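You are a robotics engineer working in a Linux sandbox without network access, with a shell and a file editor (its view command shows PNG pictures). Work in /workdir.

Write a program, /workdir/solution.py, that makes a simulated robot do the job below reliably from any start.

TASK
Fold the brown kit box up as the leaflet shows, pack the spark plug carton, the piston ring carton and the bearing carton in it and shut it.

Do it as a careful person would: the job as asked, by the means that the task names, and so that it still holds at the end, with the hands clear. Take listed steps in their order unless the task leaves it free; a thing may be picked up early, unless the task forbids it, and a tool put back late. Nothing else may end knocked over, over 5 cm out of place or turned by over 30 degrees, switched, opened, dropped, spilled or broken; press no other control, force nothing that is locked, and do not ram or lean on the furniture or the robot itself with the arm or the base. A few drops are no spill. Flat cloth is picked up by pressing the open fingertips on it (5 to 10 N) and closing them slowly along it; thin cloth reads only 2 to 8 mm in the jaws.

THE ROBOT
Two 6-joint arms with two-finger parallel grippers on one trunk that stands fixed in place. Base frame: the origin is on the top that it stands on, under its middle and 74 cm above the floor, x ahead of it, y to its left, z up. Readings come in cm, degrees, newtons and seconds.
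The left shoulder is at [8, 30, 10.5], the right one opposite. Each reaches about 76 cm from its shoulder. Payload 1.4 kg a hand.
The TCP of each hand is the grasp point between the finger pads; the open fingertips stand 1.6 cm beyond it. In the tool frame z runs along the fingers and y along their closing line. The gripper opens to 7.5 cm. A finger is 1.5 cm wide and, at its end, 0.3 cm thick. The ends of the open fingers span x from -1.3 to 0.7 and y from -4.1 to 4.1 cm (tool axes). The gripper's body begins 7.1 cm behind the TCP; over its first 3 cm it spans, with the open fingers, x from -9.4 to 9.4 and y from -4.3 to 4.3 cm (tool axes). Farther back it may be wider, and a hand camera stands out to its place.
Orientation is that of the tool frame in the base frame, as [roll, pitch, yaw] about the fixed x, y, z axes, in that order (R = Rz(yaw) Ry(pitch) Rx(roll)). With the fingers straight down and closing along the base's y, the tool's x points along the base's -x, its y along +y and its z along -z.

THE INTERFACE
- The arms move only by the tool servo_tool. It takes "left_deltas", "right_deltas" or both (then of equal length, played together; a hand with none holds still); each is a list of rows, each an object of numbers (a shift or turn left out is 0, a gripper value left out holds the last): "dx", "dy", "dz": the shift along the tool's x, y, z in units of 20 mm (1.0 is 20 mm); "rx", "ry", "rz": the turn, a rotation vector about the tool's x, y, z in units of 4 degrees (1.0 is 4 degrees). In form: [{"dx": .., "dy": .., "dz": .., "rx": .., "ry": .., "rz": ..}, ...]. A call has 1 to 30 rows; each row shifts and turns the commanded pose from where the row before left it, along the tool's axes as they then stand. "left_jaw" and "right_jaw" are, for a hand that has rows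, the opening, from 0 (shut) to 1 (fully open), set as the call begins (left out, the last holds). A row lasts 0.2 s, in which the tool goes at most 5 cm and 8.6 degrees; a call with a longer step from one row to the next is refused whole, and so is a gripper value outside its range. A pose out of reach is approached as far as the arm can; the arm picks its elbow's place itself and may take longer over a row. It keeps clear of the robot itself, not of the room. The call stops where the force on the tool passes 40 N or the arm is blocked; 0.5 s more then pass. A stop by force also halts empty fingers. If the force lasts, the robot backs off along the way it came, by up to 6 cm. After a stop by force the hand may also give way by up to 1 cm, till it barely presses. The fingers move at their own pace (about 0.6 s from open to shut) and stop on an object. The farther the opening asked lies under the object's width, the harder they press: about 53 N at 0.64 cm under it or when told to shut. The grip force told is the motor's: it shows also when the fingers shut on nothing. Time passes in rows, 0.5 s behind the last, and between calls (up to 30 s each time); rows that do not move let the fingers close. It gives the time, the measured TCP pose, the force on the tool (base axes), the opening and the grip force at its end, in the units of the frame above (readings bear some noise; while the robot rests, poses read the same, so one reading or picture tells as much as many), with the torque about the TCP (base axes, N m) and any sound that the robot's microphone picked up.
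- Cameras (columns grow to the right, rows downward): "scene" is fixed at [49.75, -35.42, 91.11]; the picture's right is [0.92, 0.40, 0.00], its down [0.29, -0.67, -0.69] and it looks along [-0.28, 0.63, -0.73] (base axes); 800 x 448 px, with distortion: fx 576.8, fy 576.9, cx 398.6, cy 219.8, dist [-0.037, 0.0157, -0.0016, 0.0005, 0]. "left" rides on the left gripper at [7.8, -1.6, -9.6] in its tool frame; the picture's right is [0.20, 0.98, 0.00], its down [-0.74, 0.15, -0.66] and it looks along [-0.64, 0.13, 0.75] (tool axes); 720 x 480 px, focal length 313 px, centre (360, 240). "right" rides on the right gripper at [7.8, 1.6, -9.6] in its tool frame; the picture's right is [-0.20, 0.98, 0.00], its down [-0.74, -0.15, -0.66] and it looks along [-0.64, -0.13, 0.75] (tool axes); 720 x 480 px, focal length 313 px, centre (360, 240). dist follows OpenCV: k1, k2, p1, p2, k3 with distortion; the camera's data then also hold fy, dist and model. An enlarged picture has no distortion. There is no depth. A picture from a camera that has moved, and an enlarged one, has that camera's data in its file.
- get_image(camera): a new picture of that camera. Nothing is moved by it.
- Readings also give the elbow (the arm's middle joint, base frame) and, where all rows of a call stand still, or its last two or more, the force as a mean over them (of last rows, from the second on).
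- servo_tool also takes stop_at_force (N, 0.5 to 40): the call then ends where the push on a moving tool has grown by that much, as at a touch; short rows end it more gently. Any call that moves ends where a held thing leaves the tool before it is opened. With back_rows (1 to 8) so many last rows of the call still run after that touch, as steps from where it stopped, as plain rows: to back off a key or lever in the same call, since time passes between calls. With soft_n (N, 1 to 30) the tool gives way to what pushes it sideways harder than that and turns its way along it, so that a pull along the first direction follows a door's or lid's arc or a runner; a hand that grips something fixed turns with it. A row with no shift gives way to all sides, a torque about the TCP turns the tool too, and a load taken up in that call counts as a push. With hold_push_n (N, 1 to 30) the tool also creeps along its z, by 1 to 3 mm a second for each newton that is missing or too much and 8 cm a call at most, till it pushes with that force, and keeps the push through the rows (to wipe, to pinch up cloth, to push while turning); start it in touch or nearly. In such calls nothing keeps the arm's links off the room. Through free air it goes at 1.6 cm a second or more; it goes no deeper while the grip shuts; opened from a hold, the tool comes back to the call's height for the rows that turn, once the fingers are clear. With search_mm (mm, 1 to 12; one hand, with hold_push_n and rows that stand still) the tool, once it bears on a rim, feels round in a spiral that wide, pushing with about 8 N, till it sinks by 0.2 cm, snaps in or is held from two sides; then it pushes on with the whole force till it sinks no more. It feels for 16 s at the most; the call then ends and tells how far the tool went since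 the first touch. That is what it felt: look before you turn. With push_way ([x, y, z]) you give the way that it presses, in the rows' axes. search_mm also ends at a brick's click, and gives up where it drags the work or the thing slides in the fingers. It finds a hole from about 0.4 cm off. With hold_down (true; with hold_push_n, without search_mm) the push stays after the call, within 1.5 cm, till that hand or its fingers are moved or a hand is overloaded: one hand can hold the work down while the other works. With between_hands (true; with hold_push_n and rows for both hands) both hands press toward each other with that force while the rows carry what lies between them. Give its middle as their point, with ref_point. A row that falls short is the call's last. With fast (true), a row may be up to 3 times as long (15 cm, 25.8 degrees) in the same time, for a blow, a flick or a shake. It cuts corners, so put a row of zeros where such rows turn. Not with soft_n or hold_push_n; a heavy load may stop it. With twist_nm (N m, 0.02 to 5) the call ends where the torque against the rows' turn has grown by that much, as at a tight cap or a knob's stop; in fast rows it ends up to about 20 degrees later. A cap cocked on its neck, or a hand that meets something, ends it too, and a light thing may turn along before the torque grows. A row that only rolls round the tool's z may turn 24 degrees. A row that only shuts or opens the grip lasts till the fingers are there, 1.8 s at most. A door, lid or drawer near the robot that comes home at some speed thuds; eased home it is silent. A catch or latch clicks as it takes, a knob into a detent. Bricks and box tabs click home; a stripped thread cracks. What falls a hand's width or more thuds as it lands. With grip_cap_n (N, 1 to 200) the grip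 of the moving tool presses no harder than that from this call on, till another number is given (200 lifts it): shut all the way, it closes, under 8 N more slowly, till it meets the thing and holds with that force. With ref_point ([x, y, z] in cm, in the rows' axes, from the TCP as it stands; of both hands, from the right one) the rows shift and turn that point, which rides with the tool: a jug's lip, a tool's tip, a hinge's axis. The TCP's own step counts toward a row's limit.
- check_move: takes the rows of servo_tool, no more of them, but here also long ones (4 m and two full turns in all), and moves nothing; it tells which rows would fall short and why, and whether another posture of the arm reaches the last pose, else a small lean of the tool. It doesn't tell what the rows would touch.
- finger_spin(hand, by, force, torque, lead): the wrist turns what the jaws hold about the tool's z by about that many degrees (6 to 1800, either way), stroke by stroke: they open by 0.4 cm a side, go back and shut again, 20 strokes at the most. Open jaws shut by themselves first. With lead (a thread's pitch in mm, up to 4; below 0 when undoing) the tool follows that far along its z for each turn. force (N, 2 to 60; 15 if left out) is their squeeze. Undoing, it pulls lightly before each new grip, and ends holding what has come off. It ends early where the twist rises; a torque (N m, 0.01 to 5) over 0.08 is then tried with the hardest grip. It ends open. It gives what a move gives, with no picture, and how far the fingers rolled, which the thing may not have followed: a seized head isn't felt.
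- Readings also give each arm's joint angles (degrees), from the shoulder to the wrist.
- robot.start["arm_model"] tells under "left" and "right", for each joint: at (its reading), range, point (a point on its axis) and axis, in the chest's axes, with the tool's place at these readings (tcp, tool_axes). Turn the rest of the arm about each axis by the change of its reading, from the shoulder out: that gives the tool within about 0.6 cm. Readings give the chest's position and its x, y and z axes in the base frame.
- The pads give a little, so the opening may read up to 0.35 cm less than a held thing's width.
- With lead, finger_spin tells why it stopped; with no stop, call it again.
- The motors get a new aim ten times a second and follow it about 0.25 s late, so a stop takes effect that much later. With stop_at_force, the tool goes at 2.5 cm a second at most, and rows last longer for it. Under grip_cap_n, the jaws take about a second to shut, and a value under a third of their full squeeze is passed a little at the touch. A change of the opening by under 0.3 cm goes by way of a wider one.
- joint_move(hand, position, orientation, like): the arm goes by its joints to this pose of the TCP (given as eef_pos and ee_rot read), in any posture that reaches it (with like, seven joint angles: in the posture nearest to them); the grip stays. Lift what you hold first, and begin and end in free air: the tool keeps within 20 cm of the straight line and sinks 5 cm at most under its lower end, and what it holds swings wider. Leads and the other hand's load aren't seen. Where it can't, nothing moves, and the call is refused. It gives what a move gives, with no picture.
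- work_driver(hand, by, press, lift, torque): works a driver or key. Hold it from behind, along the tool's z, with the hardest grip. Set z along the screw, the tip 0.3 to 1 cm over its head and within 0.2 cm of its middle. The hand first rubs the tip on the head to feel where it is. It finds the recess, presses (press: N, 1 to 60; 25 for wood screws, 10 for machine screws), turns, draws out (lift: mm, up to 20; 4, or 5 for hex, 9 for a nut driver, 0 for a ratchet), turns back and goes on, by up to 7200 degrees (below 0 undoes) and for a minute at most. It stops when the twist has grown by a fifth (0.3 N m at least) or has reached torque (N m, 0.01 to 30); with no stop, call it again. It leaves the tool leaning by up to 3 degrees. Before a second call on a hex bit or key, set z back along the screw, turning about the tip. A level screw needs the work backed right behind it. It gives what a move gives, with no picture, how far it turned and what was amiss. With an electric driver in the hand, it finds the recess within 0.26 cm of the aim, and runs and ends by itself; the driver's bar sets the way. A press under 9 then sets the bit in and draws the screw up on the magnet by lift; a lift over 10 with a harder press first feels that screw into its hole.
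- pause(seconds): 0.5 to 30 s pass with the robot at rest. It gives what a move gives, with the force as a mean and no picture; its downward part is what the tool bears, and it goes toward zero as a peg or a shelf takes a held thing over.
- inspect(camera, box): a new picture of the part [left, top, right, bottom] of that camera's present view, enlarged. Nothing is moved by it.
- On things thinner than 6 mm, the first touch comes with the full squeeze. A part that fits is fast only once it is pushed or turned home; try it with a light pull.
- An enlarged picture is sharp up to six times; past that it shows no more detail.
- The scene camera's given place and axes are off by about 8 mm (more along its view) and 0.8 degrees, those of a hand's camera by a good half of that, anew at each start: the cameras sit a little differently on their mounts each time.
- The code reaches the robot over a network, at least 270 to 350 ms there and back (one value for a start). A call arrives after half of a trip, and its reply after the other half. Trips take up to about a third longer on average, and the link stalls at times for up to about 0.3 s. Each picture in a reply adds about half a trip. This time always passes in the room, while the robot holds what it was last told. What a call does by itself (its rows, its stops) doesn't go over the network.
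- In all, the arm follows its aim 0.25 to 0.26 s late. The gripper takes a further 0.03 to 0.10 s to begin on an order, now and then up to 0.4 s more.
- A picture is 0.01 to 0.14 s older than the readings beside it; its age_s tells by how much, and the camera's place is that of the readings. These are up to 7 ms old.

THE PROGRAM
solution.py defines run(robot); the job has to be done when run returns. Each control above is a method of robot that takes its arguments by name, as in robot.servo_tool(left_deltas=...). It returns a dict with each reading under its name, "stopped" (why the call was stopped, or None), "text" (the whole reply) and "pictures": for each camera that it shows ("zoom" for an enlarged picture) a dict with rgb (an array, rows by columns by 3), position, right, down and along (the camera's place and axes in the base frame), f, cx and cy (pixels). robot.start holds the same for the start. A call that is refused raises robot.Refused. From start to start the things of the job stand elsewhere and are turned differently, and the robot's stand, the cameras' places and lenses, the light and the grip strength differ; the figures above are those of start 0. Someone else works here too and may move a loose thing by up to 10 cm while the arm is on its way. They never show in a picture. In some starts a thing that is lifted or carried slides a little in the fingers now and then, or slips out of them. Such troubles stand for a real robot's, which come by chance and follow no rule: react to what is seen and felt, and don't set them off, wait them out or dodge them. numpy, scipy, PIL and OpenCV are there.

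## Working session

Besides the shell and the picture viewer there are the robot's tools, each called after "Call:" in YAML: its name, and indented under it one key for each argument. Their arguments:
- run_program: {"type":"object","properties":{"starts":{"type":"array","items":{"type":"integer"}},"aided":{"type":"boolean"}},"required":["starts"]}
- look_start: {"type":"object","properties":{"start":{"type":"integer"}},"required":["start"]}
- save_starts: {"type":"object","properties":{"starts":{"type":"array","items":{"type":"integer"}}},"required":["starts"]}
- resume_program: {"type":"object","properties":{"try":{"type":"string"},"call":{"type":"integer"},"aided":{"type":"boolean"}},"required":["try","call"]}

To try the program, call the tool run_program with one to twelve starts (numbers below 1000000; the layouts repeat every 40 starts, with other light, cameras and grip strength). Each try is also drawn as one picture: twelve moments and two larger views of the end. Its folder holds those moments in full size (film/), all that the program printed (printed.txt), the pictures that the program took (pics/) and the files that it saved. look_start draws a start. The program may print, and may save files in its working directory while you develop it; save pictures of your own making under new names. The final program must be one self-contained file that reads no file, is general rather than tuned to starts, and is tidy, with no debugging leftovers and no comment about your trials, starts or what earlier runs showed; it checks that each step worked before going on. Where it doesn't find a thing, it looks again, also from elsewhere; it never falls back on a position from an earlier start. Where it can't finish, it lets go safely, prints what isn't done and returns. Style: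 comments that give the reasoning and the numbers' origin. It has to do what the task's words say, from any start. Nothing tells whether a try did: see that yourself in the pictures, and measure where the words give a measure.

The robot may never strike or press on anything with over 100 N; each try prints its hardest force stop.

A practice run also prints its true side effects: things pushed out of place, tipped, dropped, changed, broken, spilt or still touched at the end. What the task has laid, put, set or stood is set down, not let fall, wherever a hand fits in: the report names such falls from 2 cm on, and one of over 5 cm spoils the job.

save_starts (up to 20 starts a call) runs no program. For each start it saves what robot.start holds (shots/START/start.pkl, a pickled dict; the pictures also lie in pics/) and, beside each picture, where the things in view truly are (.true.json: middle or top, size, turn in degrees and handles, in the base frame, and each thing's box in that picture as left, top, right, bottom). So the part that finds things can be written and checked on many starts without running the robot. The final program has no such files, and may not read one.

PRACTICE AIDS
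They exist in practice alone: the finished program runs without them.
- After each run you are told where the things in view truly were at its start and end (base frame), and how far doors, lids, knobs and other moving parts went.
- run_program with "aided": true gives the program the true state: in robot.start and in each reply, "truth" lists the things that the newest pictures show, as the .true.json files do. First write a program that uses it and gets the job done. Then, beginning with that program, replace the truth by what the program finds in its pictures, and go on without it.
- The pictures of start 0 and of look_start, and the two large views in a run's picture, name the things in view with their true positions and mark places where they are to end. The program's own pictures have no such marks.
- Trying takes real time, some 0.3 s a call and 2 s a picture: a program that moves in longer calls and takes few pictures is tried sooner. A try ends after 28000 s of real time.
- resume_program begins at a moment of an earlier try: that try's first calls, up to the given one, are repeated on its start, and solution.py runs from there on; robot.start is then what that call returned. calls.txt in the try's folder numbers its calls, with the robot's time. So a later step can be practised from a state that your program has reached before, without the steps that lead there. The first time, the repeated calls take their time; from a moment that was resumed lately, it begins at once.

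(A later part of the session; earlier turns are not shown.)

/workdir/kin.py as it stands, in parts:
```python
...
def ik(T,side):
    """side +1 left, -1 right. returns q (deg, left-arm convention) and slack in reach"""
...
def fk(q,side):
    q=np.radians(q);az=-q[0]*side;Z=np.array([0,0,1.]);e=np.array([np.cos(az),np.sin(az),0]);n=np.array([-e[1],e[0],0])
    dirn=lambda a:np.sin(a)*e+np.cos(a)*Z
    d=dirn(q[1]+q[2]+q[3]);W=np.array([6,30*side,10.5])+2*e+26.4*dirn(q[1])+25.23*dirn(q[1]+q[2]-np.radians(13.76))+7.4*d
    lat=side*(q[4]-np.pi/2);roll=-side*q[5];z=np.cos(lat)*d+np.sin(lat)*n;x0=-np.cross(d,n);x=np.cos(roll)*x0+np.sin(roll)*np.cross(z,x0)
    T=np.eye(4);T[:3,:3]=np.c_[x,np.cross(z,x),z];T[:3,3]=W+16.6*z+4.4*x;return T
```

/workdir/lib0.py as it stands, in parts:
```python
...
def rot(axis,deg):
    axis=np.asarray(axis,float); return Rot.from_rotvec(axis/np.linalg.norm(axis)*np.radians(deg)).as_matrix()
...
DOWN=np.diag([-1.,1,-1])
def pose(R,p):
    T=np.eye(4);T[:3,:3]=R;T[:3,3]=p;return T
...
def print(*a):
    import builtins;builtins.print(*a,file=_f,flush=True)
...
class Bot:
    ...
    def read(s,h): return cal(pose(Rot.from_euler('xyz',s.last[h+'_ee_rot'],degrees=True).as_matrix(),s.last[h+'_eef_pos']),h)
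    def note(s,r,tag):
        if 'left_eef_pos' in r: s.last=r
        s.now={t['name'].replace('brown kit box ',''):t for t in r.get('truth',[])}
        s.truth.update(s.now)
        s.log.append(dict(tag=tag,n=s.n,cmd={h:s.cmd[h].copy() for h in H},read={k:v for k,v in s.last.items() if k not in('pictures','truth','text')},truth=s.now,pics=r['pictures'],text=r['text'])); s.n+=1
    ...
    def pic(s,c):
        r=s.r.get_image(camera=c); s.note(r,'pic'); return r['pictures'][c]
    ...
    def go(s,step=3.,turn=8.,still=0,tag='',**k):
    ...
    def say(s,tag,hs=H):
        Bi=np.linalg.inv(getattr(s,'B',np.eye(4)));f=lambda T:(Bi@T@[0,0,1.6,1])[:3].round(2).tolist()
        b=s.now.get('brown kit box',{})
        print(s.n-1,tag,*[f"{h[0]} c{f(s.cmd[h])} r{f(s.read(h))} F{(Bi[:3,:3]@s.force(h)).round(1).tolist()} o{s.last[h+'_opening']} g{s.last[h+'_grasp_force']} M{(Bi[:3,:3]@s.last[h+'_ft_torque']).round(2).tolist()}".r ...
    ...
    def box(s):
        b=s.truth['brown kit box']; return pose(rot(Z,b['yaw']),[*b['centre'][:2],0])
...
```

View /workdir/v/a.png

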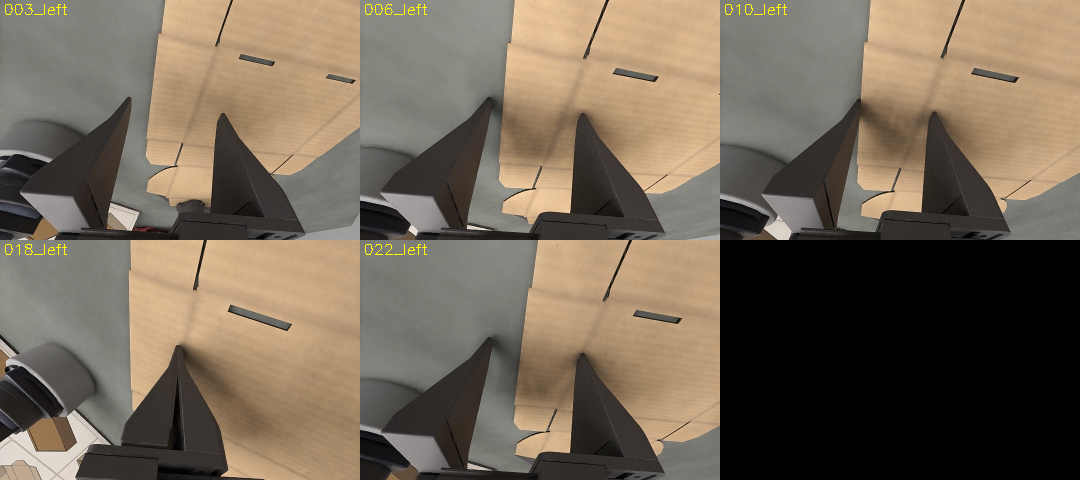

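```bash
cd /workdir && ls && cat kin.py && cat lib0.py && cat e2.py
```

```text
dry.py
e1.py
e2.py
kin.py
lib0.py
mont.py
pics
pnp.py
pr
rect0.py
runs
shots
solution.py
start0
v
import numpy as np
def ik(T,side):
    """side +1 left, -1 right. returns q (deg, left-arm convention) and slack in reach"""
    R=T[:3,:3];W=T[:3,3]-16.6*R[:,2]-4.4*R[:,0]-np.array([6,30*side,10.5])
    az=np.arctan2(W[1],W[0]);e=np.array([np.cos(az),np.sin(az),0]);n=np.array([-e[1],e[0],0])
    z=R[:,2];pitch=np.arctan2(z@e,-z[2]);lat=np.arcsin(np.clip(z@n,-1,1))
    d=np.sin(pitch)*e-np.cos(pitch)*np.array([0,0,1.]);a5=np.cross(d,n)
    roll=np.arctan2(np.cross(-a5,R[:,0])@z,-a5@R[:,0])
    r=np.hypot(W[0],W[1])-2-7.4*np.sin(pitch);h=W[2]+7.4*np.cos(pitch);D=np.hypot(r,h)
    l1,l2=26.4,25.23
    bend=np.arccos(np.clip((D*D-l1*l1-l2*l2)/(2*l1*l2),-1,1))
    q2=np.arctan2(r,h)-np.arctan2(l2*np.sin(bend),l1+l2*np.cos(bend))
    q2,bend,pitch,az,lat,roll=np.degrees([q2,bend,pitch,az,lat,roll])
    q3=bend+13.76
    return np.array([-az*side,q2,q3,180-pitch-q2-q3,90+side*lat,-side*roll]),l1+l2-D
def fk(q,side):
    q=np.radians(q);az=-q[0]*side;Z=np.array([0,0,1.]);e=np.array([np.cos(az),np.sin(az),0]);n=np.array([-e[1],e[0],0])
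    dirn=lambda a:np.sin(a)*e+np.cos(a)*Z
    d=dirn(q[1]+q[2]+q[3]);W=np.array([6,30*side,10.5])+2*e+26.4*dirn(q[1])+25.23*dirn(q[1]+q[2]-np.radians(13.76))+7.4*d
    lat=side*(q[4]-np.pi/2);roll=-side*q[5];z=np.cos(lat)*d+np.sin(lat)*n;x0=-np.cross(d,n);x=np.cos(roll)*x0+np.sin(roll)*np.cross(z,x0)
    T=np.eye(4);T[:3,:3]=np.c_[x,np.cross(z,x),z];T[:3,3]=W+16.6*z+4.4*x;return T
import numpy as np, pickle, cv2
from scipy.spatial.transform import Rotation as Rot
from PIL import Image
np.set_printoptions(precision=2,suppress=True,linewidth=200)
A=lambda *a:np.array(a,float)
def rot(axis,deg):
    axis=np.asarray(axis,float); return Rot.from_rotvec(axis/np.linalg.norm(axis)*np.radians(deg)).as_matrix()
X,Y,Z=np.eye(3)
DOWN=np.diag([-1.,1,-1])
def pose(R,p):
    T=np.eye(4);T[:3,:3]=R;T[:3,3]=p;return T
def ang(Ra,Rb): return np.degrees(np.linalg.norm(Rot.from_matrix(Ra.T@Rb).as_rotvec()))
def between(Ta,Tb,s):
    return pose(Ta[:3,:3]@Rot.from_rotvec(s*Rot.from_matrix(Ta[:3,:3].T@Tb[:3,:3]).as_rotvec()).as_matrix(),Ta[:3,3]*(1-s)+Tb[:3,3]*s)
_f=open("out.txt","w") if __name__!="lib0" else None
def print(*a):
    import builtins;builtins.print(*a,file=_f,flush=True)
H=('left','right')
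SD={'left':1,'right':-1}
DQ={'left':A(-2.7,1,.4,.3,-4.2,-4),'right':A(-.9,.1,.2,.6,-.2,-3)}
def cal(T,h,sg=1): return fk(ik(T,SD[h])[0]+sg*DQ[h],SD[h])
class Bot:
    def __init__(s,robot):
        s.r=robot; s.log=[]; s.last=robot.start; s.truth={}; s.n=0
        s.cmd={h:s.read(h) for h in H}; s.note(robot.start,'start')
    def read(s,h): return cal(pose(Rot.from_euler('xyz',s.last[h+'_ee_rot'],degrees=True).as_matrix(),s.last[h+'_eef_pos']),h)
    def note(s,r,tag):
        if 'left_eef_pos' in r: s.last=r
        s.now={t['name'].replace('brown kit box ',''):t for t in r.get('truth',[])}
        s.truth.update(s.now)
        s.log.append(dict(tag=tag,n=s.n,cmd={h:s.cmd[h].copy() for h in H},read={k:v for k,v in s.last.items() if k not in('pictures','truth','text')},truth=s.now,pics=r['pictures'],text=r['text'])); s.n+=1
    def save(s): pickle.dump(s.log,open('log.pkl','wb'))
    def jm(s,h,T,**k):
        r=s.r.joint_move(hand=h,position=T[:3,3].tolist(),orientation=Rot.from_matrix(T[:3,:3]).as_euler('xyz',degrees=True).tolist(),**k)
        s.cmd[h]=T.copy(); s.note(r,'jm')
    def pic(s,c):
        r=s.r.get_image(camera=c); s.note(r,'pic'); return r['pictures'][c]
    def zoom(s,P,rad,name=None):
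        c=s.r.start['pictures'].get('scene') or getattr(s,'sc',None)
        if c is None: c=s.sc=s.pic('scene')
        d=np.asarray(P)-c['position']; z=d@c['along']
        u=d@c['right']/z*c['f']+c['cx']; v=d@c['down']/z*c['f']+c['cy']; k=rad/z*c['f']
        r=s.r.inspect(camera='scene',box=[int(max(0,u-k)),int(max(0,v-k)),int(min(800,u+k)),int(min(448,v+k))]); s.note(r,'zoom')
        if name: Image.fromarray(r['pictures']['zoom']['rgb']).save(name+'.png')
        return r['pictures']['zoom']
    def go(s,step=3.,turn=8.,still=0,tag='',**k):
        ways={h:k.pop(h) for h in H if h in k}
        ways={h:[w] if np.ndim(w)==2 else list(w) for h,w in ways.items()}
        for h in H:
            if h+'_jaw' in k and h not in ways: ways[h]=[s.cmd[h]]
        m=max(map(len,ways.values()))
        ways={h:[s.cmd[h]]+w+[w[-1]]*(m-len(w)) for h,w in ways.items()}
        path={h:[] for h in ways}
        for i in range(m):
            n=max(1,*[int(np.ceil(max(np.linalg.norm(w[i+1][:3,3]-w[i][:3,3])/step,ang(w[i][:3,:3],w[i+1][:3,:3])/turn))) for w in ways.values()])
            for h,w in ways.items(): path[h]+=[between(w[i],w[i+1],(j+1)/n) for j in range(n)]
        for h in path: path[h]+=[path[h][-1]]*still
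        N=len(next(iter(path.values())))
        for a in range(0,N,30):
            args=dict(k)
            for h in path:
                rows=[];T=s.cmd[h]
                for U in path[h][a:a+30]:
                    D=np.linalg.inv(cal(T,h,-1))@cal(U,h,-1);T=U
                    rows.append(dict(zip(('dx','dy','dz','rx','ry','rz'),map(float,np.r_[D[:3,3]/2,np.degrees(Rot.from_matrix(D[:3,:3]).as_rotvec())/4]))))
                args[h+'_deltas']=rows;s.cmd[h]=T
            r=s.r.servo_tool(**args); s.note(r,tag)
            extra=[l for l in r['text'].split('\n') if not l.startswith(('clock','left_','right_','chest','left joints','right joints','stops so'))]
            if extra: print('  !',s.n-1,extra)
            if r['stopped'] or 'out of reach' in r['text']:
                print('  STOP',r['stopped'])
                for h in path: s.cmd[h]=pose(s.cmd[h][:3,:3] if ang(s.cmd[h][:3,:3],s.read(h)[:3,:3])<4 else s.read(h)[:3,:3],s.read(h)[:3,3])
                break
        if tag: s.say(tag,list(path))
        return r
    def say(s,tag,hs=H):
        Bi=np.linalg.inv(getattr(s,'B',np.eye(4)));f=lambda T:(Bi@T@[0,0,1.6,1])[:3].round(2).tolist()
        b=s.now.get('brown kit box',{})
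        print(s.n-1,tag,*[f"{h[0]} c{f(s.cmd[h])} r{f(s.read(h))} F{(Bi[:3,:3]@s.force(h)).round(1).tolist()} o{s.last[h+'_opening']} g{s.last[h+'_grasp_force']} M{(Bi[:3,:3]@s.last[h+'_ft_torque']).round(2).tolist()}".replace(', ',',') for h in hs],'|',b.get('centre'),b.get('yaw'),b.get('tilt'),{k:t['now'] for k,t in s.now.items() if abs(t.get('now',0))>.5})
    def force(s,h): return np.array(s.last.get(h+'_mean force',s.last[h+'_contact_force']))
    def box(s):
        b=s.truth['brown kit box']; return pose(rot(Z,b['yaw']),[*b['centre'][:2],0])
def tip(R,p): return pose(R,np.asarray(p,float)-1.6*R[:,2])
def run(robot):
    b=Bot(robot)
    try: exp(b)
    finally: b.save()
def touch(b,h,T,n=3.):
    """lower from T till the force grows; returns command pose at zero force"""
    b.go(**{h:T},still=3); f0=b.force(h)[2]; g0=b.read(h)[2,3]-b.cmd[h][2,3]
    for i in range(12):
        T=T.copy();T[2,3]-=.5;b.go(**{h:T},still=3)
        if b.force(h)[2]>f0+n: break
    T=T.copy();T[2,3]=b.read(h)[2,3];return T
def sh(T,d):
    T=T.copy();T[:3,3]+=d;return T
def exp(b):
    B=b.B=b.box(); R=B[:3,:3]
    W=lambda *p:(B@[*p,1])[:3]
    def inner(t,x,z,w=7.5):
        Rl=rot(R[:,1],t)@rot(Z,-132)@DOWN
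        return tip(Rl,W(x,-2,z)+w/2*Rl[:,1]*np.sign(Rl[:,1]@R[:,0]))
    b.go(left=inner(3,7.6,4),tag='to'); b.pic('scene');b.pic('left')
    b.go(left=inner(3,7.6,.8),step=1,still=2,tag='down')
    b.go(left=inner(3,7.6,-1),step=1,still=2,tag='down');b.pic('left')
    b.go(left=inner(0,7.6,-2),step=1,still=2,tag='down')
    b.go(left=inner(0,7.6,-2,6.8),left_jaw=0,grip_cap_n=10,step=1,still=4,tag='grip');b.pic('left');b.pic('scene')
    for t in (-7,-14,-21,-28,-35):
        b.go(left=inner(t,7.6,-2,6.7),turn=4,still=2,tag='turn')
    b.pic('left');b.pic('scene')
    b.go(left_jaw=1,still=3,tag='open')
    b.go(left=inner(0,7.6,-2),still=3,tag='back')
    b.pic('left');b.pic('scene')
    b.note(b.r.pause(seconds=5),'p');b.say('pause',['left'])
```

View /workdir/start0/pics/000_scene.png

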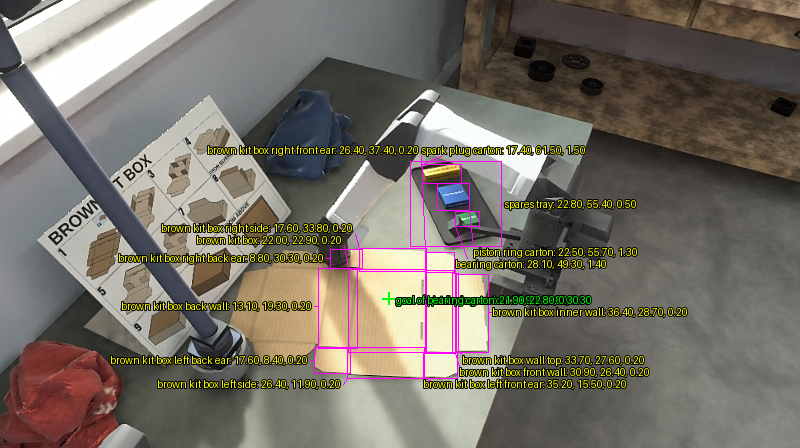

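```bash
cd /workdir && python3 -c "
import json
d=json.load(open('shots/15/pics/000_scene.true.json')) if __import__('os').path.exists('shots/15/pics/000_scene.true.json') else None
print(json.dumps(d)[:6000])
"; ls shots/15/pics; ./pr; ls runs; cat mont.py dry.py
```

```text
{"time_s": 0.0, "things": [{"name": "brown kit box", "centre": [27.0, -10.2, 0.2], "size": [18.3, 13.8, 0.3], "yaw": 138.0, "tilt": 0, "foot_top_z": [0.0, 0.3], "box": [296, 190, 380, 273]}, {"name": "spark plug carton", "centre": [29.8, 34.4, 1.5], "size": [8.6, 2.2, 2.2], "yaw": 13.0, "tilt": 0, "foot_top_z": [0.4, 2.6], "box": [495, 241, 510, 274]}, {"name": "brown kit box inside", "top": [26.8, -10.3, 0.3], "size": [15.6, 10.1], "yaw": 138.0}, {"name": "piston ring carton", "centre": [31.6, 26.9, 1.3], "size": [5.6, 5.6, 1.7], "yaw": 13.0, "tilt": 0, "foot_top_z": [0.4, 2.1], "box": [462, 250, 486, 274]}, {"name": "bearing carton", "centre": [33.6, 18.7, 1.4], "size": [4.4, 3.4, 2.0], "yaw": 13.0, "tilt": 0, "foot_top_z": [0.4, 2.4], "box": [435, 257, 451, 275]}, {"name": "spares tray", "centre": [31.7, 26.5, 0.5], "size": [13.0, 25.0, 1.0], "yaw": 13.0, "tilt": 0, "foot_top_z": [0.0, 1.0], "box": [423, 232, 515, 292]}, {"name": "brown kit box left back ear", "centre": [29.3, -25.2, 0.2], "handles": [[27.0, -26.2, 0.2]], "moves": "turns", "axis": [-0.74, 0.67, 0.0], "pivot": [31.3, -23.1, 0.2], "now": 0.0, "shut_open": [90.0, 0.0], "box": [272, 221, 296, 248]}, {"name": "brown kit box left side", "centre": [35.7, -18.2, 0.2], "moves": "turns", "axis": [-0.67, -0.74, 0.0], "pivot": [33.7, -16.4, 0.2], "now": -0.0, "shut_open": [90.0, 0.0], "box": [282, 236, 329, 285]}, {"name": "brown kit box left lid wing", "centre": [22.1, -31.4, 0.2], "handles": [[22.6, -33.5, 0.2]], "moves": "turns", "axis":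 [-0.67, -0.74, 0.0], "pivot": [20.9, -29.9, 0.2], "now": 0.0, "shut_open": [90.0, 0.0], "box": [249, 187, 284, 220]}, {"name": "brown kit box left front ear", "centre": [42.1, -11.1, 0.2], "handles": [[42.8, -8.7, 0.2]], "moves": "turns", "axis": [0.74, -0.67, 0.0], "pivot": [40.2, -13.3, 0.2], "now": -0.0, "shut_open": [90.0, 0.0], "box": [315, 273, 342, 299]}, {"name": "brown kit box back wall", "centre": [20.5, -17.3, 0.2], "moves": "turns", "axis": [-0.74, 0.67, 0.0], "pivot": [22.3, -15.3, 0.2], "now": -0.0, "shut_open": [90.0, 0.0], "box": [284, 177, 346, 235]}, {"name": "brown kit box lid", "centre": [14.4, -24.0, 0.2], "moves": "turns", "axis": [-0.74, 0.67, 0.0], "pivot": [18.8, -19.3, 0.2], "now": 0.0, "shut_open": [90.0, 0.0], "box": [255, 144, 333, 219]}, {"name": "brown kit box front wall", "centre": [33.4, -3.1, 0.2], "moves": "turns", "axis": [0.74, -0.67, 0.0], "pivot": [31.6, -5.1, 0.2], "now": -0.0, "shut_open": [90.0, 0.0], "box": [330, 227, 394, 288]}, {"name": "brown kit box inner wall", "centre": [37.4, 1.3, 0.2], "handles": [[38.6, 2.6, 0.2]], "moves": "turns", "axis": [0.74, -0.67, 0.0], "pivot": [35.6, -0.7, 0.2], "now": 0.0, "shut_open": [90.0, 0.0], "box": [345, 245, 406, 302]}, {"name": "brown kit box right front ear", "centre": [24.6, 4.7, 0.2], "handles": [[26.4, 6.1, 0.2]], "moves": "turns", "axis": [0.74, -0.67, 0.0], "pivot": [22.6, 2.6, 0.2], "now": -0.0, "shut_open": [90.0, 0.0], "box": [381, 215, 405, 242]}, {"name": "brown kit box wall top", "centre": [35.4, -0.9, 0.2], "moves": "turns", "axis": [0.74, -0.67, 0.0], "pivot": [35.2, -1.2, 0.2], "now": -0.0, "shut_open": [90.0, 0.0], "box": [344, 243, 394, 289]}]}
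000_left.json
000_left.png
000_left.true.json
000_right.json
000_right.png
000_right.true.json
000_scene.json
000_scene.png
000_scene.true.json
1 to l c[11.34,-2.0,3.8] r[11.72,-2.22,3.87] F[1.6,-1.1,-0.6] o7.51 g0.1 M[-0.0,-0.03,0.05] | [27.0, -10.2, 0.2] 138.0 0 {}
4 down l c[11.34,-2.0,0.6] r[11.39,-1.97,1.04] F[0.1,-0.1,0.9] o7.51 g0.0 M[0.01,-0.04,0.02] | [27.0, -10.2, 0.2] 138.0 0 {}
5 down l c[11.34,-2.0,-1.2] r[11.33,-1.95,-0.25] F[-0.6,1.1,6.7] o7.51 g0.0 M[-0.0,-0.3,0.05] | [27.0, -10.2, 0.2] 138.0 0 {}
7 down l c[11.35,-2.0,-2.0] r[11.31,-2.02,-0.42] F[2.0,-0.4,7.7] o7.51 g0.1 M[0.04,-0.25,0.01] | [27.0, -10.2, 0.2] 138.0 0 {}
8 grip l c[11.0,-2.0,-2.0] r[10.99,-2.05,-0.39] F[3.1,-0.3,7.2] o5.96 g6.1 M[0.02,0.15,-0.01] | [27.0, -10.3, 0.2] 138.0 0 {'right side': 0.6}
11 turn l c[10.93,-2.0,-1.59] r[10.51,-1.96,-0.15] F[2.3,-0.7,5.6] o4.0 g0.1 M[0.01,0.12,0.02] | [27.0, -10.3, 0.2] 138.0 0 {'right side': 1.0}
12 turn l c[10.85,-2.0,-1.19] r[10.03,-1.95,-0.09] F[0.7,-0.5,3.7] o1.58 g0.4 M[-0.03,0.06,0.07] | [26.6, -9.9, 0.2] 138.0 0 {'right side': 1.0}
13 turn l c[10.73,-2.0,-0.8] r[10.27,-1.91,-0.21] F[2.2,-0.6,1.6] o0.0 g37.8 M[0.03,0.03,-0.01] | [26.4, -9.6, 0.2] 139.0 0 {}
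14 turn l c[10.56,-2.0,-0.43] r[10.52,-1.95,-0.14] F[2.8,-1.2,0.7] o0.0 g37.7 M[0.02,0.03,-0.01] | [26.4, -9.5, 0.2] 139.0 0 {}
  ! 15 ['left hand out of reach, approached as far as the arm can: row 1 (row 1: joint 4 at its end (1 is at the shoulder); short by 0.3 cm and 3.0 degrees)']
  STOP None
15 turn l c[10.52,-1.95,-0.14] r[10.52,-1.95,-0.14] F[0.1,0.2,0.1] o0.0 g37.8 M[-0.03,0.03,0.02] | [26.4, -9.5, 0.2] 139.0 0 {}
18 open l c[10.52,-1.95,-0.14] r[11.33,-1.71,1.28] F[5.5,-1.1,7.2] o7.42 g0.2 M[0.22,0.5,0.03] | [28.0, -11.0, 0.2] 140.0 0 {'right back ear': 0.6}
19 back l c[11.35,-2.0,-2.0] r[11.58,-1.72,-0.33] F[2.0,1.9,11.4] o7.45 g0.0 M[0.0,0.28,-0.04] | [28.0, -11.0, 0.2] 140.0 0 {'right back ear': 0.6}
22 pause l c[11.35,-2.0,-2.0] r[11.56,-1.73,-0.35] F[2.1,1.8,11.3] o7.45 g0.0 M[0.05,0.29,-0.06] | [28.0, -11.0, 0.2] 140.0 0 {'right back ear': 0.6}
003_start4
004_start17
005_start4
006_start17
007_start17
008_start13
009_start15
010_start15
011_start15
012_start15
013_start15
014_start15
015_start15
import sys,cv2,numpy as np,glob
# mont.py cols scale files...   (files relative to newest run if not found)
cols=int(sys.argv[1]);sc=float(sys.argv[2]);fs=[]
last=sorted(glob.glob('/workdir/runs/*'))[-1]
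for f in sys.argv[3:]: fs+=sorted(glob.glob(f)) or sorted(glob.glob(last+'/'+f))
ims=[cv2.resize(cv2.imread(f),None,fx=sc,fy=sc,interpolation=cv2.INTER_AREA) for f in fs]
h=max(i.shape[0] for i in ims);w=max(i.shape[1] for i in ims)
o=np.zeros((h*((len(ims)+cols-1)//cols),w*cols,3),'u1')
for k,i in enumerate(ims):
    cv2.putText(i,fs[k].split('/')[-1][:-4],(3,14),0,.5,(0,255,255),1)
    o[k//cols*h:k//cols*h+i.shape[0],k%cols*w:k%cols*w+i.shape[1]]=i
cv2.imwrite('/workdir/v/a.png',o)
import sys,pickle,json,runpy,os,numpy as np
from scipy.spatial.transform import Rotation as Rot
from kin import ik
class Mock:
    class Refused(Exception):pass
    def __init__(s,n):
        s.start=pickle.load(open(f'/workdir/shots/{n}/start.pkl','rb'));s.start['truth']=json.load(open(f'/workdir/shots/{n}/pics/000_scene.true.json'))['things']
        s.T={};s.n=0
        for h in('left','right'):s.set(h,s.start[h+'_eef_pos'],s.start[h+'_ee_rot'])
    def set(s,h,p,o):
        T=np.eye(4);T[:3,:3]=Rot.from_euler('xyz',o,degrees=True).as_matrix();T[:3,3]=p;s.T[h]=T;s.chk(h)
    def chk(s,h):
        q,sl=ik(s.T[h],1 if h=='left' else -1)
        if sl<.5 or abs(q[3])>85 or abs(q[5])>115 or q[2]>165: print('call',s.n,h,'BAD',q.round(),round(sl,1),s.T[h][:3,3].round(1));return True
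    def rep(s):
        s.n+=1;r=dict(s.start);r['pictures']=dict(r['pictures'],zoom=r['pictures']['scene'])
        for h,T in s.T.items(): r[h+'_eef_pos']=T[:3,3].tolist();r[h+'_ee_rot']=Rot.from_matrix(T[:3,:3]).as_euler('xyz',degrees=True).tolist()
        return r
    def joint_move(s,hand,position,orientation,**k): s.set(hand,position,orientation);return s.rep()
    def servo_tool(s,**k):
        for h in s.T:
            bad=False
            for r in k.get(h+'_deltas',[]):
                D=np.eye(4);D[:3,3]=[2*r.get(a,0) for a in('dx','dy','dz')];D[:3,:3]=Rot.from_rotvec([4*r.get(a,0) for a in('rx','ry','rz')],degrees=True).as_matrix()
                s.T[h]=s.T[h]@D;bad=bad or s.chk(h)
        return s.rep()
    def __getattr__(s,a): return lambda **k:s.rep()
m=Mock(int(sys.argv[1]));os.makedirs('/tmp/dry',exist_ok=True);os.chdir('/tmp/dry')
runpy.run_path('/workdir/solution.py')['run'](m);print('dry ok',m.n)
```

```bash
cd /workdir && python3 -c "
import json,glob
for n in range(40):
    T={}
    for f in glob.glob(f'shots/{n}/pics/*.true.json'):
        d=json.load(open(f))
        d=d if isinstance(d,list) else d.get('things',d)
        for t in d: T[t['name']]=t
    b=T.get('brown kit box',{});t=T.get('spares tray',{})
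    print(n,b.get('centre'),b.get('yaw'),'|',t.get('centre') or t.get('top'),t.get('yaw'))
"
```

```text
0 [22.0, 22.9, 0.2] 112.0 | [22.8, 55.4, 0.5] 41.0
1 [16.3, -6.7, 0.2] 103.0 | [23.8, 30.0, 0.5] -151.0
2 [20.4, -7.3, 0.2] 59.0 | [30.1, 23.2, 0.5] 155.0
3 [21.0, -16.5, 0.2] 85.0 | [28.6, 12.2, 0.5] 97.0
4 [24.2, -35.2, 0.2] 97.0 | [27.0, 4.3, 0.5] -110.0
5 [15.1, 3.7, 0.2] -75.0 | [28.9, -20.4, 0.5] 87.0
6 [25.6, -36.6, 0.2] 63.0 | None None
7 [15.9, 6.9, 0.2] -94.0 | [23.6, -26.9, 0.5] 7.0
8 [18.8, 13.1, 0.2] -59.0 | [24.0, -13.5, 0.5] 87.0
9 [20.2, -5.4, 0.2] 58.0 | [27.0, 19.0, 0.5] -90.0
10 [16.9, 7.7, 0.2] -88.0 | [26.6, -24.9, 0.5] -130.0
11 [26.5, -38.1, 0.2] -160.0 | [25.4, 6.4, 0.5] 53.0
12 [25.1, -19.9, 0.2] 105.0 | [29.0, 13.6, 0.5] 104.0
13 [21.8, -7.0, 0.2] 92.0 | [31.2, 29.2, 0.5] 4.0
14 [18.1, 47.0, 0.2] -12.0 | [21.2, 6.2, 0.5] -3.0
15 [27.0, -10.2, 0.2] 138.0 | [31.7, 26.5, 0.5] 13.0
16 [21.6, -19.7, 0.2] 95.0 | [17.6, 13.6, 0.5] 96.0
17 [21.4, -2.4, 0.2] -163.0 | [29.1, 32.0, 0.5] -134.0
18 [21.5, -22.3, 0.2] 108.0 | [23.9, 11.1, 0.5] -56.0
19 [25.7, -0.6, 0.2] -164.0 | [24.0, 37.4, 0.5] -170.0
20 [29.1, 12.1, 0.2] -149.0 | None None
21 [19.6, 4.3, 0.2] -129.0 | [26.6, -33.6, 0.5] 0.0
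22 [17.6, 6.2, 0.2] -82.0 | [25.3, -32.6, 0.5] -12.0
23 [20.1, -14.6, 0.2] 93.0 | [20.4, 12.5, 0.5] -84.0
24 [16.4, 4.1, 0.2] -114.0 | [27.6, -24.5, 0.5] 80.0
25 [23.7, -22.0, 0.2] 102.0 | [14.7, 14.3, 0.5] -95.0
26 [20.5, -11.5, 0.2] 155.0 | [24.0, 23.0, 0.5] 180.0
27 [22.0, -22.1, 0.2] 72.0 | [22.0, 8.4, 0.5] -119.0
28 [21.7, -38.6, 0.2] -175.0 | [18.4, 7.0, 0.5] -159.0
29 [22.8, -9.3, 0.2] 74.0 | [28.7, 22.7, 0.5] -137.0
30 [20.4, -9.4, 0.2] 70.0 | [23.5, 17.9, 0.5] -84.0
31 [22.4, -48.8, 0.2] 144.0 | [18.4, -2.8, 0.5] 16.0
32 [30.3, -31.1, 0.2] -165.0 | None None
33 [18.5, 10.1, 0.2] -77.0 | [24.5, -27.9, 0.5] -171.0
34 [26.7, -27.2, 0.2] -156.0 | [30.1, 22.5, 0.5] -91.0
35 [16.2, 47.4, 0.2] 176.0 | [27.3, 5.1, 0.5] 20.0
36 [22.0, -19.8, 0.2] 95.0 | [26.9, 8.8, 0.5] 6.0
37 [25.2, -26.0, 0.2] 163.0 | [24.4, 14.7, 0.5] -78.0
38 [17.8, -5.7, 0.2] 104.0 | [25.8, 25.3, 0.5] 167.0
39 [20.8, -5.2, 0.2] 125.0 | [29.7, 29.0, 0.5] -165.0
```

```bash
cd /workdir && cat > kfit.py <<'E'
import pickle,glob,numpy as np
from kin import *
from scipy.spatial.transform import Rotation as Rot
np.set_printoptions(precision=2,suppress=True,linewidth=200)
SD={'left':1,'right':-1}
def jac(q,s):
    T=fk(q,s);J=np.zeros((6,6))
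    for i in range(6):
        d=np.zeros(6);d[i]=.01;U=fk(q+d,s)
        J[:3,i]=(U[:3,3]-T[:3,3])/100/np.radians(.01);J[3:,i]=Rot.from_matrix(U[:3,:3]@T[:3,:3].T).as_rotvec()/np.radians(.01)
    return J
E=[];Tq=[]
for r in sorted(glob.glob('runs/*'))[3:-1]:
    try:L=pickle.load(open(r+'/log.pkl','rb'))
    except Exception as e: continue
    if r.startswith('runs/014'):continue
    for l in L:
        if l['tag'] in('pic','zoom','start','jm'):continue
        for h in SD:
            rd=l['read'];T=np.eye(4);T[:3,:3]=Rot.from_euler('xyz',rd[h+'_ee_rot'],degrees=True).as_matrix();T[:3,3]=rd[h+'_eef_pos']
            q=ik(T,SD[h])[0];qc=ik(l['cmd'][h],SD[h])[0]
            F=np.r_[rd.get(h+'_mean force',rd[h+'_contact_force']),rd[h+'_ft_torque']]
            E.append(np.radians(qc-q));Tq.append(-jac(q,SD[h]).T@F)
E=np.array(E);Tq=np.array(Tq);print(E.shape)
import cv2
im=np.full((600,900,3),255,'u1')
for i in range(6):
    A=np.c_[E[:,i],np.ones(len(E))];w=np.ones(len(E))
    for it in range(20):
        c=np.linalg.lstsq(A*w[:,None],Tq[:,i]*w,rcond=None)[0];res=A@c-Tq[:,i];w=1/np.sqrt(1+(res/.2)**2)
    print(i+1,c,np.median(abs(res)),np.degrees(abs(E[:,i]).max()),abs(Tq[:,i]).max())
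    for e,t in zip(E[:,i],Tq[:,i]): cv2.circle(im,(int(i%3*300+150+140*e/abs(E[:,i]).max()),int(i//3*300+150-140*t/abs(Tq[:,i]).max())),2,(0,0,0),-1)
cv2.imwrite('v/a.png',im)
E
python3 kfit.py
```

```text
(402, 6)
1 [0.16 0.  ] 0.07470266562277611 19.17350095858474 3.1280870354438193
2 [70.9   0.73] 0.6425907893112899 7.676384621577635 4.931462751344985
3 [1.25 0.15] 1.010751988849905 12.758873430442108 3.626322309586158
4 [ 0.3  -0.06] 0.17986401919157186 11.30615416711288 2.181110130521815
5 [3.63 0.02] 0.05990065099335724 5.065281726020132 0.5518544709772093
6 [ 0.09 -0.03] 0.039824492294841224 14.479791882560846 0.5001023141215398
```

View /workdir/v/a.png

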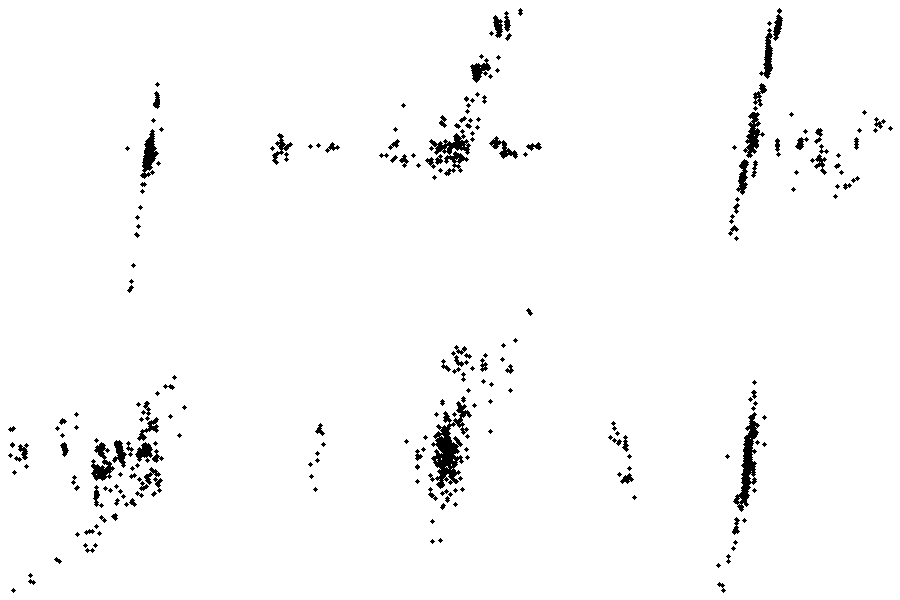

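```bash
cd /workdir && cat >> lib0.py <<'E'
KP=A(80,80,80,10,10,10)
def ff(T,h,F,p=None):
    """command that holds pose T while the hand pushes with F (N) at point p (tool coords)"""
    s=SD[h];q=ik(T,s)[0];p=np.r_[(0,0,1.6) if p is None else p,1]
    J=np.array([((fk(q+.01*d,s)-fk(q,s))@p)[:3]/100/np.radians(.01) for d in np.eye(6)])
    return fk(q+np.degrees(J@F/KP),s)
E
cat > e2.py <<'E'
def exp(b):
    B=b.B=b.box(); R=B[:3,:3]
    W=lambda *p:(B@[*p,1])[:3]
    def pad(h,t,x,z,Fx=0,Fz=0,y=0):
        s=SD[h]
        Rl=rot(R[:,1],s*t)@rot(Z,48)@DOWN
        k=np.sign(Rl[:,1]@R[:,0])*s
        p=A(0,k*3.75,1.6)
        return ff(pose(Rl,W(s*x,y,z)-Rl@p),h,R@A(-s*Fx,0,-Fz),p)
    both=lambda *a,**k:{h:pad(h,*a,**k) for h in H}
    for h in H: print(ik(pad(h,12,16,0),SD[h]))
    b.go(**both(12,16,5),tag='to'); b.pic('left');b.pic('right');b.pic('scene')
    b.go(**both(12,16,0,0,4),step=1.5,still=3,tag='down')
    z0={h:(b.read(h)@[0,np.sign(b.read(h)[:3,1]@R[:,0])*SD[h]*3.75,1.6,1])[2] for h in H};print(z0)
    both=lambda t,x,z,*a,**k:{h:pad(h,t,x,z+z0[h],*a,**k) for h in H}
    b.go(**both(12,14.4,0,3,2),step=.7,still=2,tag='in');b.pic('left');b.pic('right');b.pic('scene')
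    b.go(**both(12,14.4,0,14,2),step=1,still=2,tag='push');b.pic('left');b.pic('right');b.pic('scene')
    for a,N in((10,14),(20,14),(30,13),(40,12),(50,11),(60,10),(70,9)):
        c,s=np.cos(np.radians(a)),np.sin(np.radians(a))
        b.go(**both(12,9.1+5.3*c,5.3*s,N*c+2*s,N*s-2*c),step=1,tag='a%d'%a)
    b.pic('left');b.pic('right');b.pic('scene')
    b.go(**both(12,16,7),tag='off');b.pic('scene')
    b.note(b.r.pause(seconds=5),'p');b.say('pause',['left'])
E
cat kin.py lib0.py e2.py > solution.py; python3 dry.py 15; cat /tmp/dry/out.txt | head -3
```

```text
call 0 left BAD [ 68.   1. 115.  51.  99. 117.] 19.0 [17.6 -2.4  8.1]
call 4 left BAD [ 68.   2. 117.  49.  99. 117.] 19.7 [17.6 -2.2  6.9]
call 5 left BAD [ 68.   6. 124.  39. 100. 117.] 22.0 [17.9 -2.   2.2]
call 9 left BAD [ 66.   8. 120.  33. 101. 117.] 20.8 [20.7 -5.5  3.4]
call 13 left BAD [ 65.   7. 117.  20. 105. 119.] 19.6 [ 25.4 -10.6   9.2]
call 14 left BAD [ 65.   7. 115.  23. 105. 119.] 18.9 [ 25.5 -10.3   9.7]
call 15 left BAD [ 65.   7. 114.  26. 105. 118.] 18.7 [25.2 -9.9  9.3]
call 16 left BAD [ 65.   8. 113.  30. 105. 118.] 18.2 [24.8 -9.   8.6]
call 17 left BAD [ 65.   9. 111.  35. 104. 117.] 17.6 [24.3 -8.3  7.9]
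call 18 left BAD [ 64.  11. 108.  41. 103. 115.] 16.6 [23.7 -7.4  7.1]
call 23 left BAD [ 65.   9. 109.  47. 101. 115.] 16.7 [21.5 -5.4  7.5]
dry ok 26
(array([ 65.41,   5.65, 123.78,  39.54,  94.74, 112.95]), np.float64(22.007221094976032))
(array([ 18.88,  28.75,  92.78,  64.37,  79.53, -29.66]), np.float64(11.790264265950789))
1 to l c[12.33,-0.0,5.78] r[12.33,0.0,5.78] F[-1.0,0.6,1.5] o7.51 g0.0 M[-0.01,-0.03,-0.01] r c[-12.33,-0.0,5.78] r[-12.33,0.0,5.78] F[-1.0,0.3,-1.2] o7.51 g0.0 M[-0.02,-0.04,-0.03] | [27.0, -10.2, 0.2] 138.0 0 {}
```

```bash
cd /workdir && sed -i "s/rot(Z,48)@DOWN/rot(Z,48 if h=='right' else -132)@DOWN/" e2.py && cat kin.py lib0.py e2.py > solution.py; python3 dry.py 15
```

```text
dry ok 26
```

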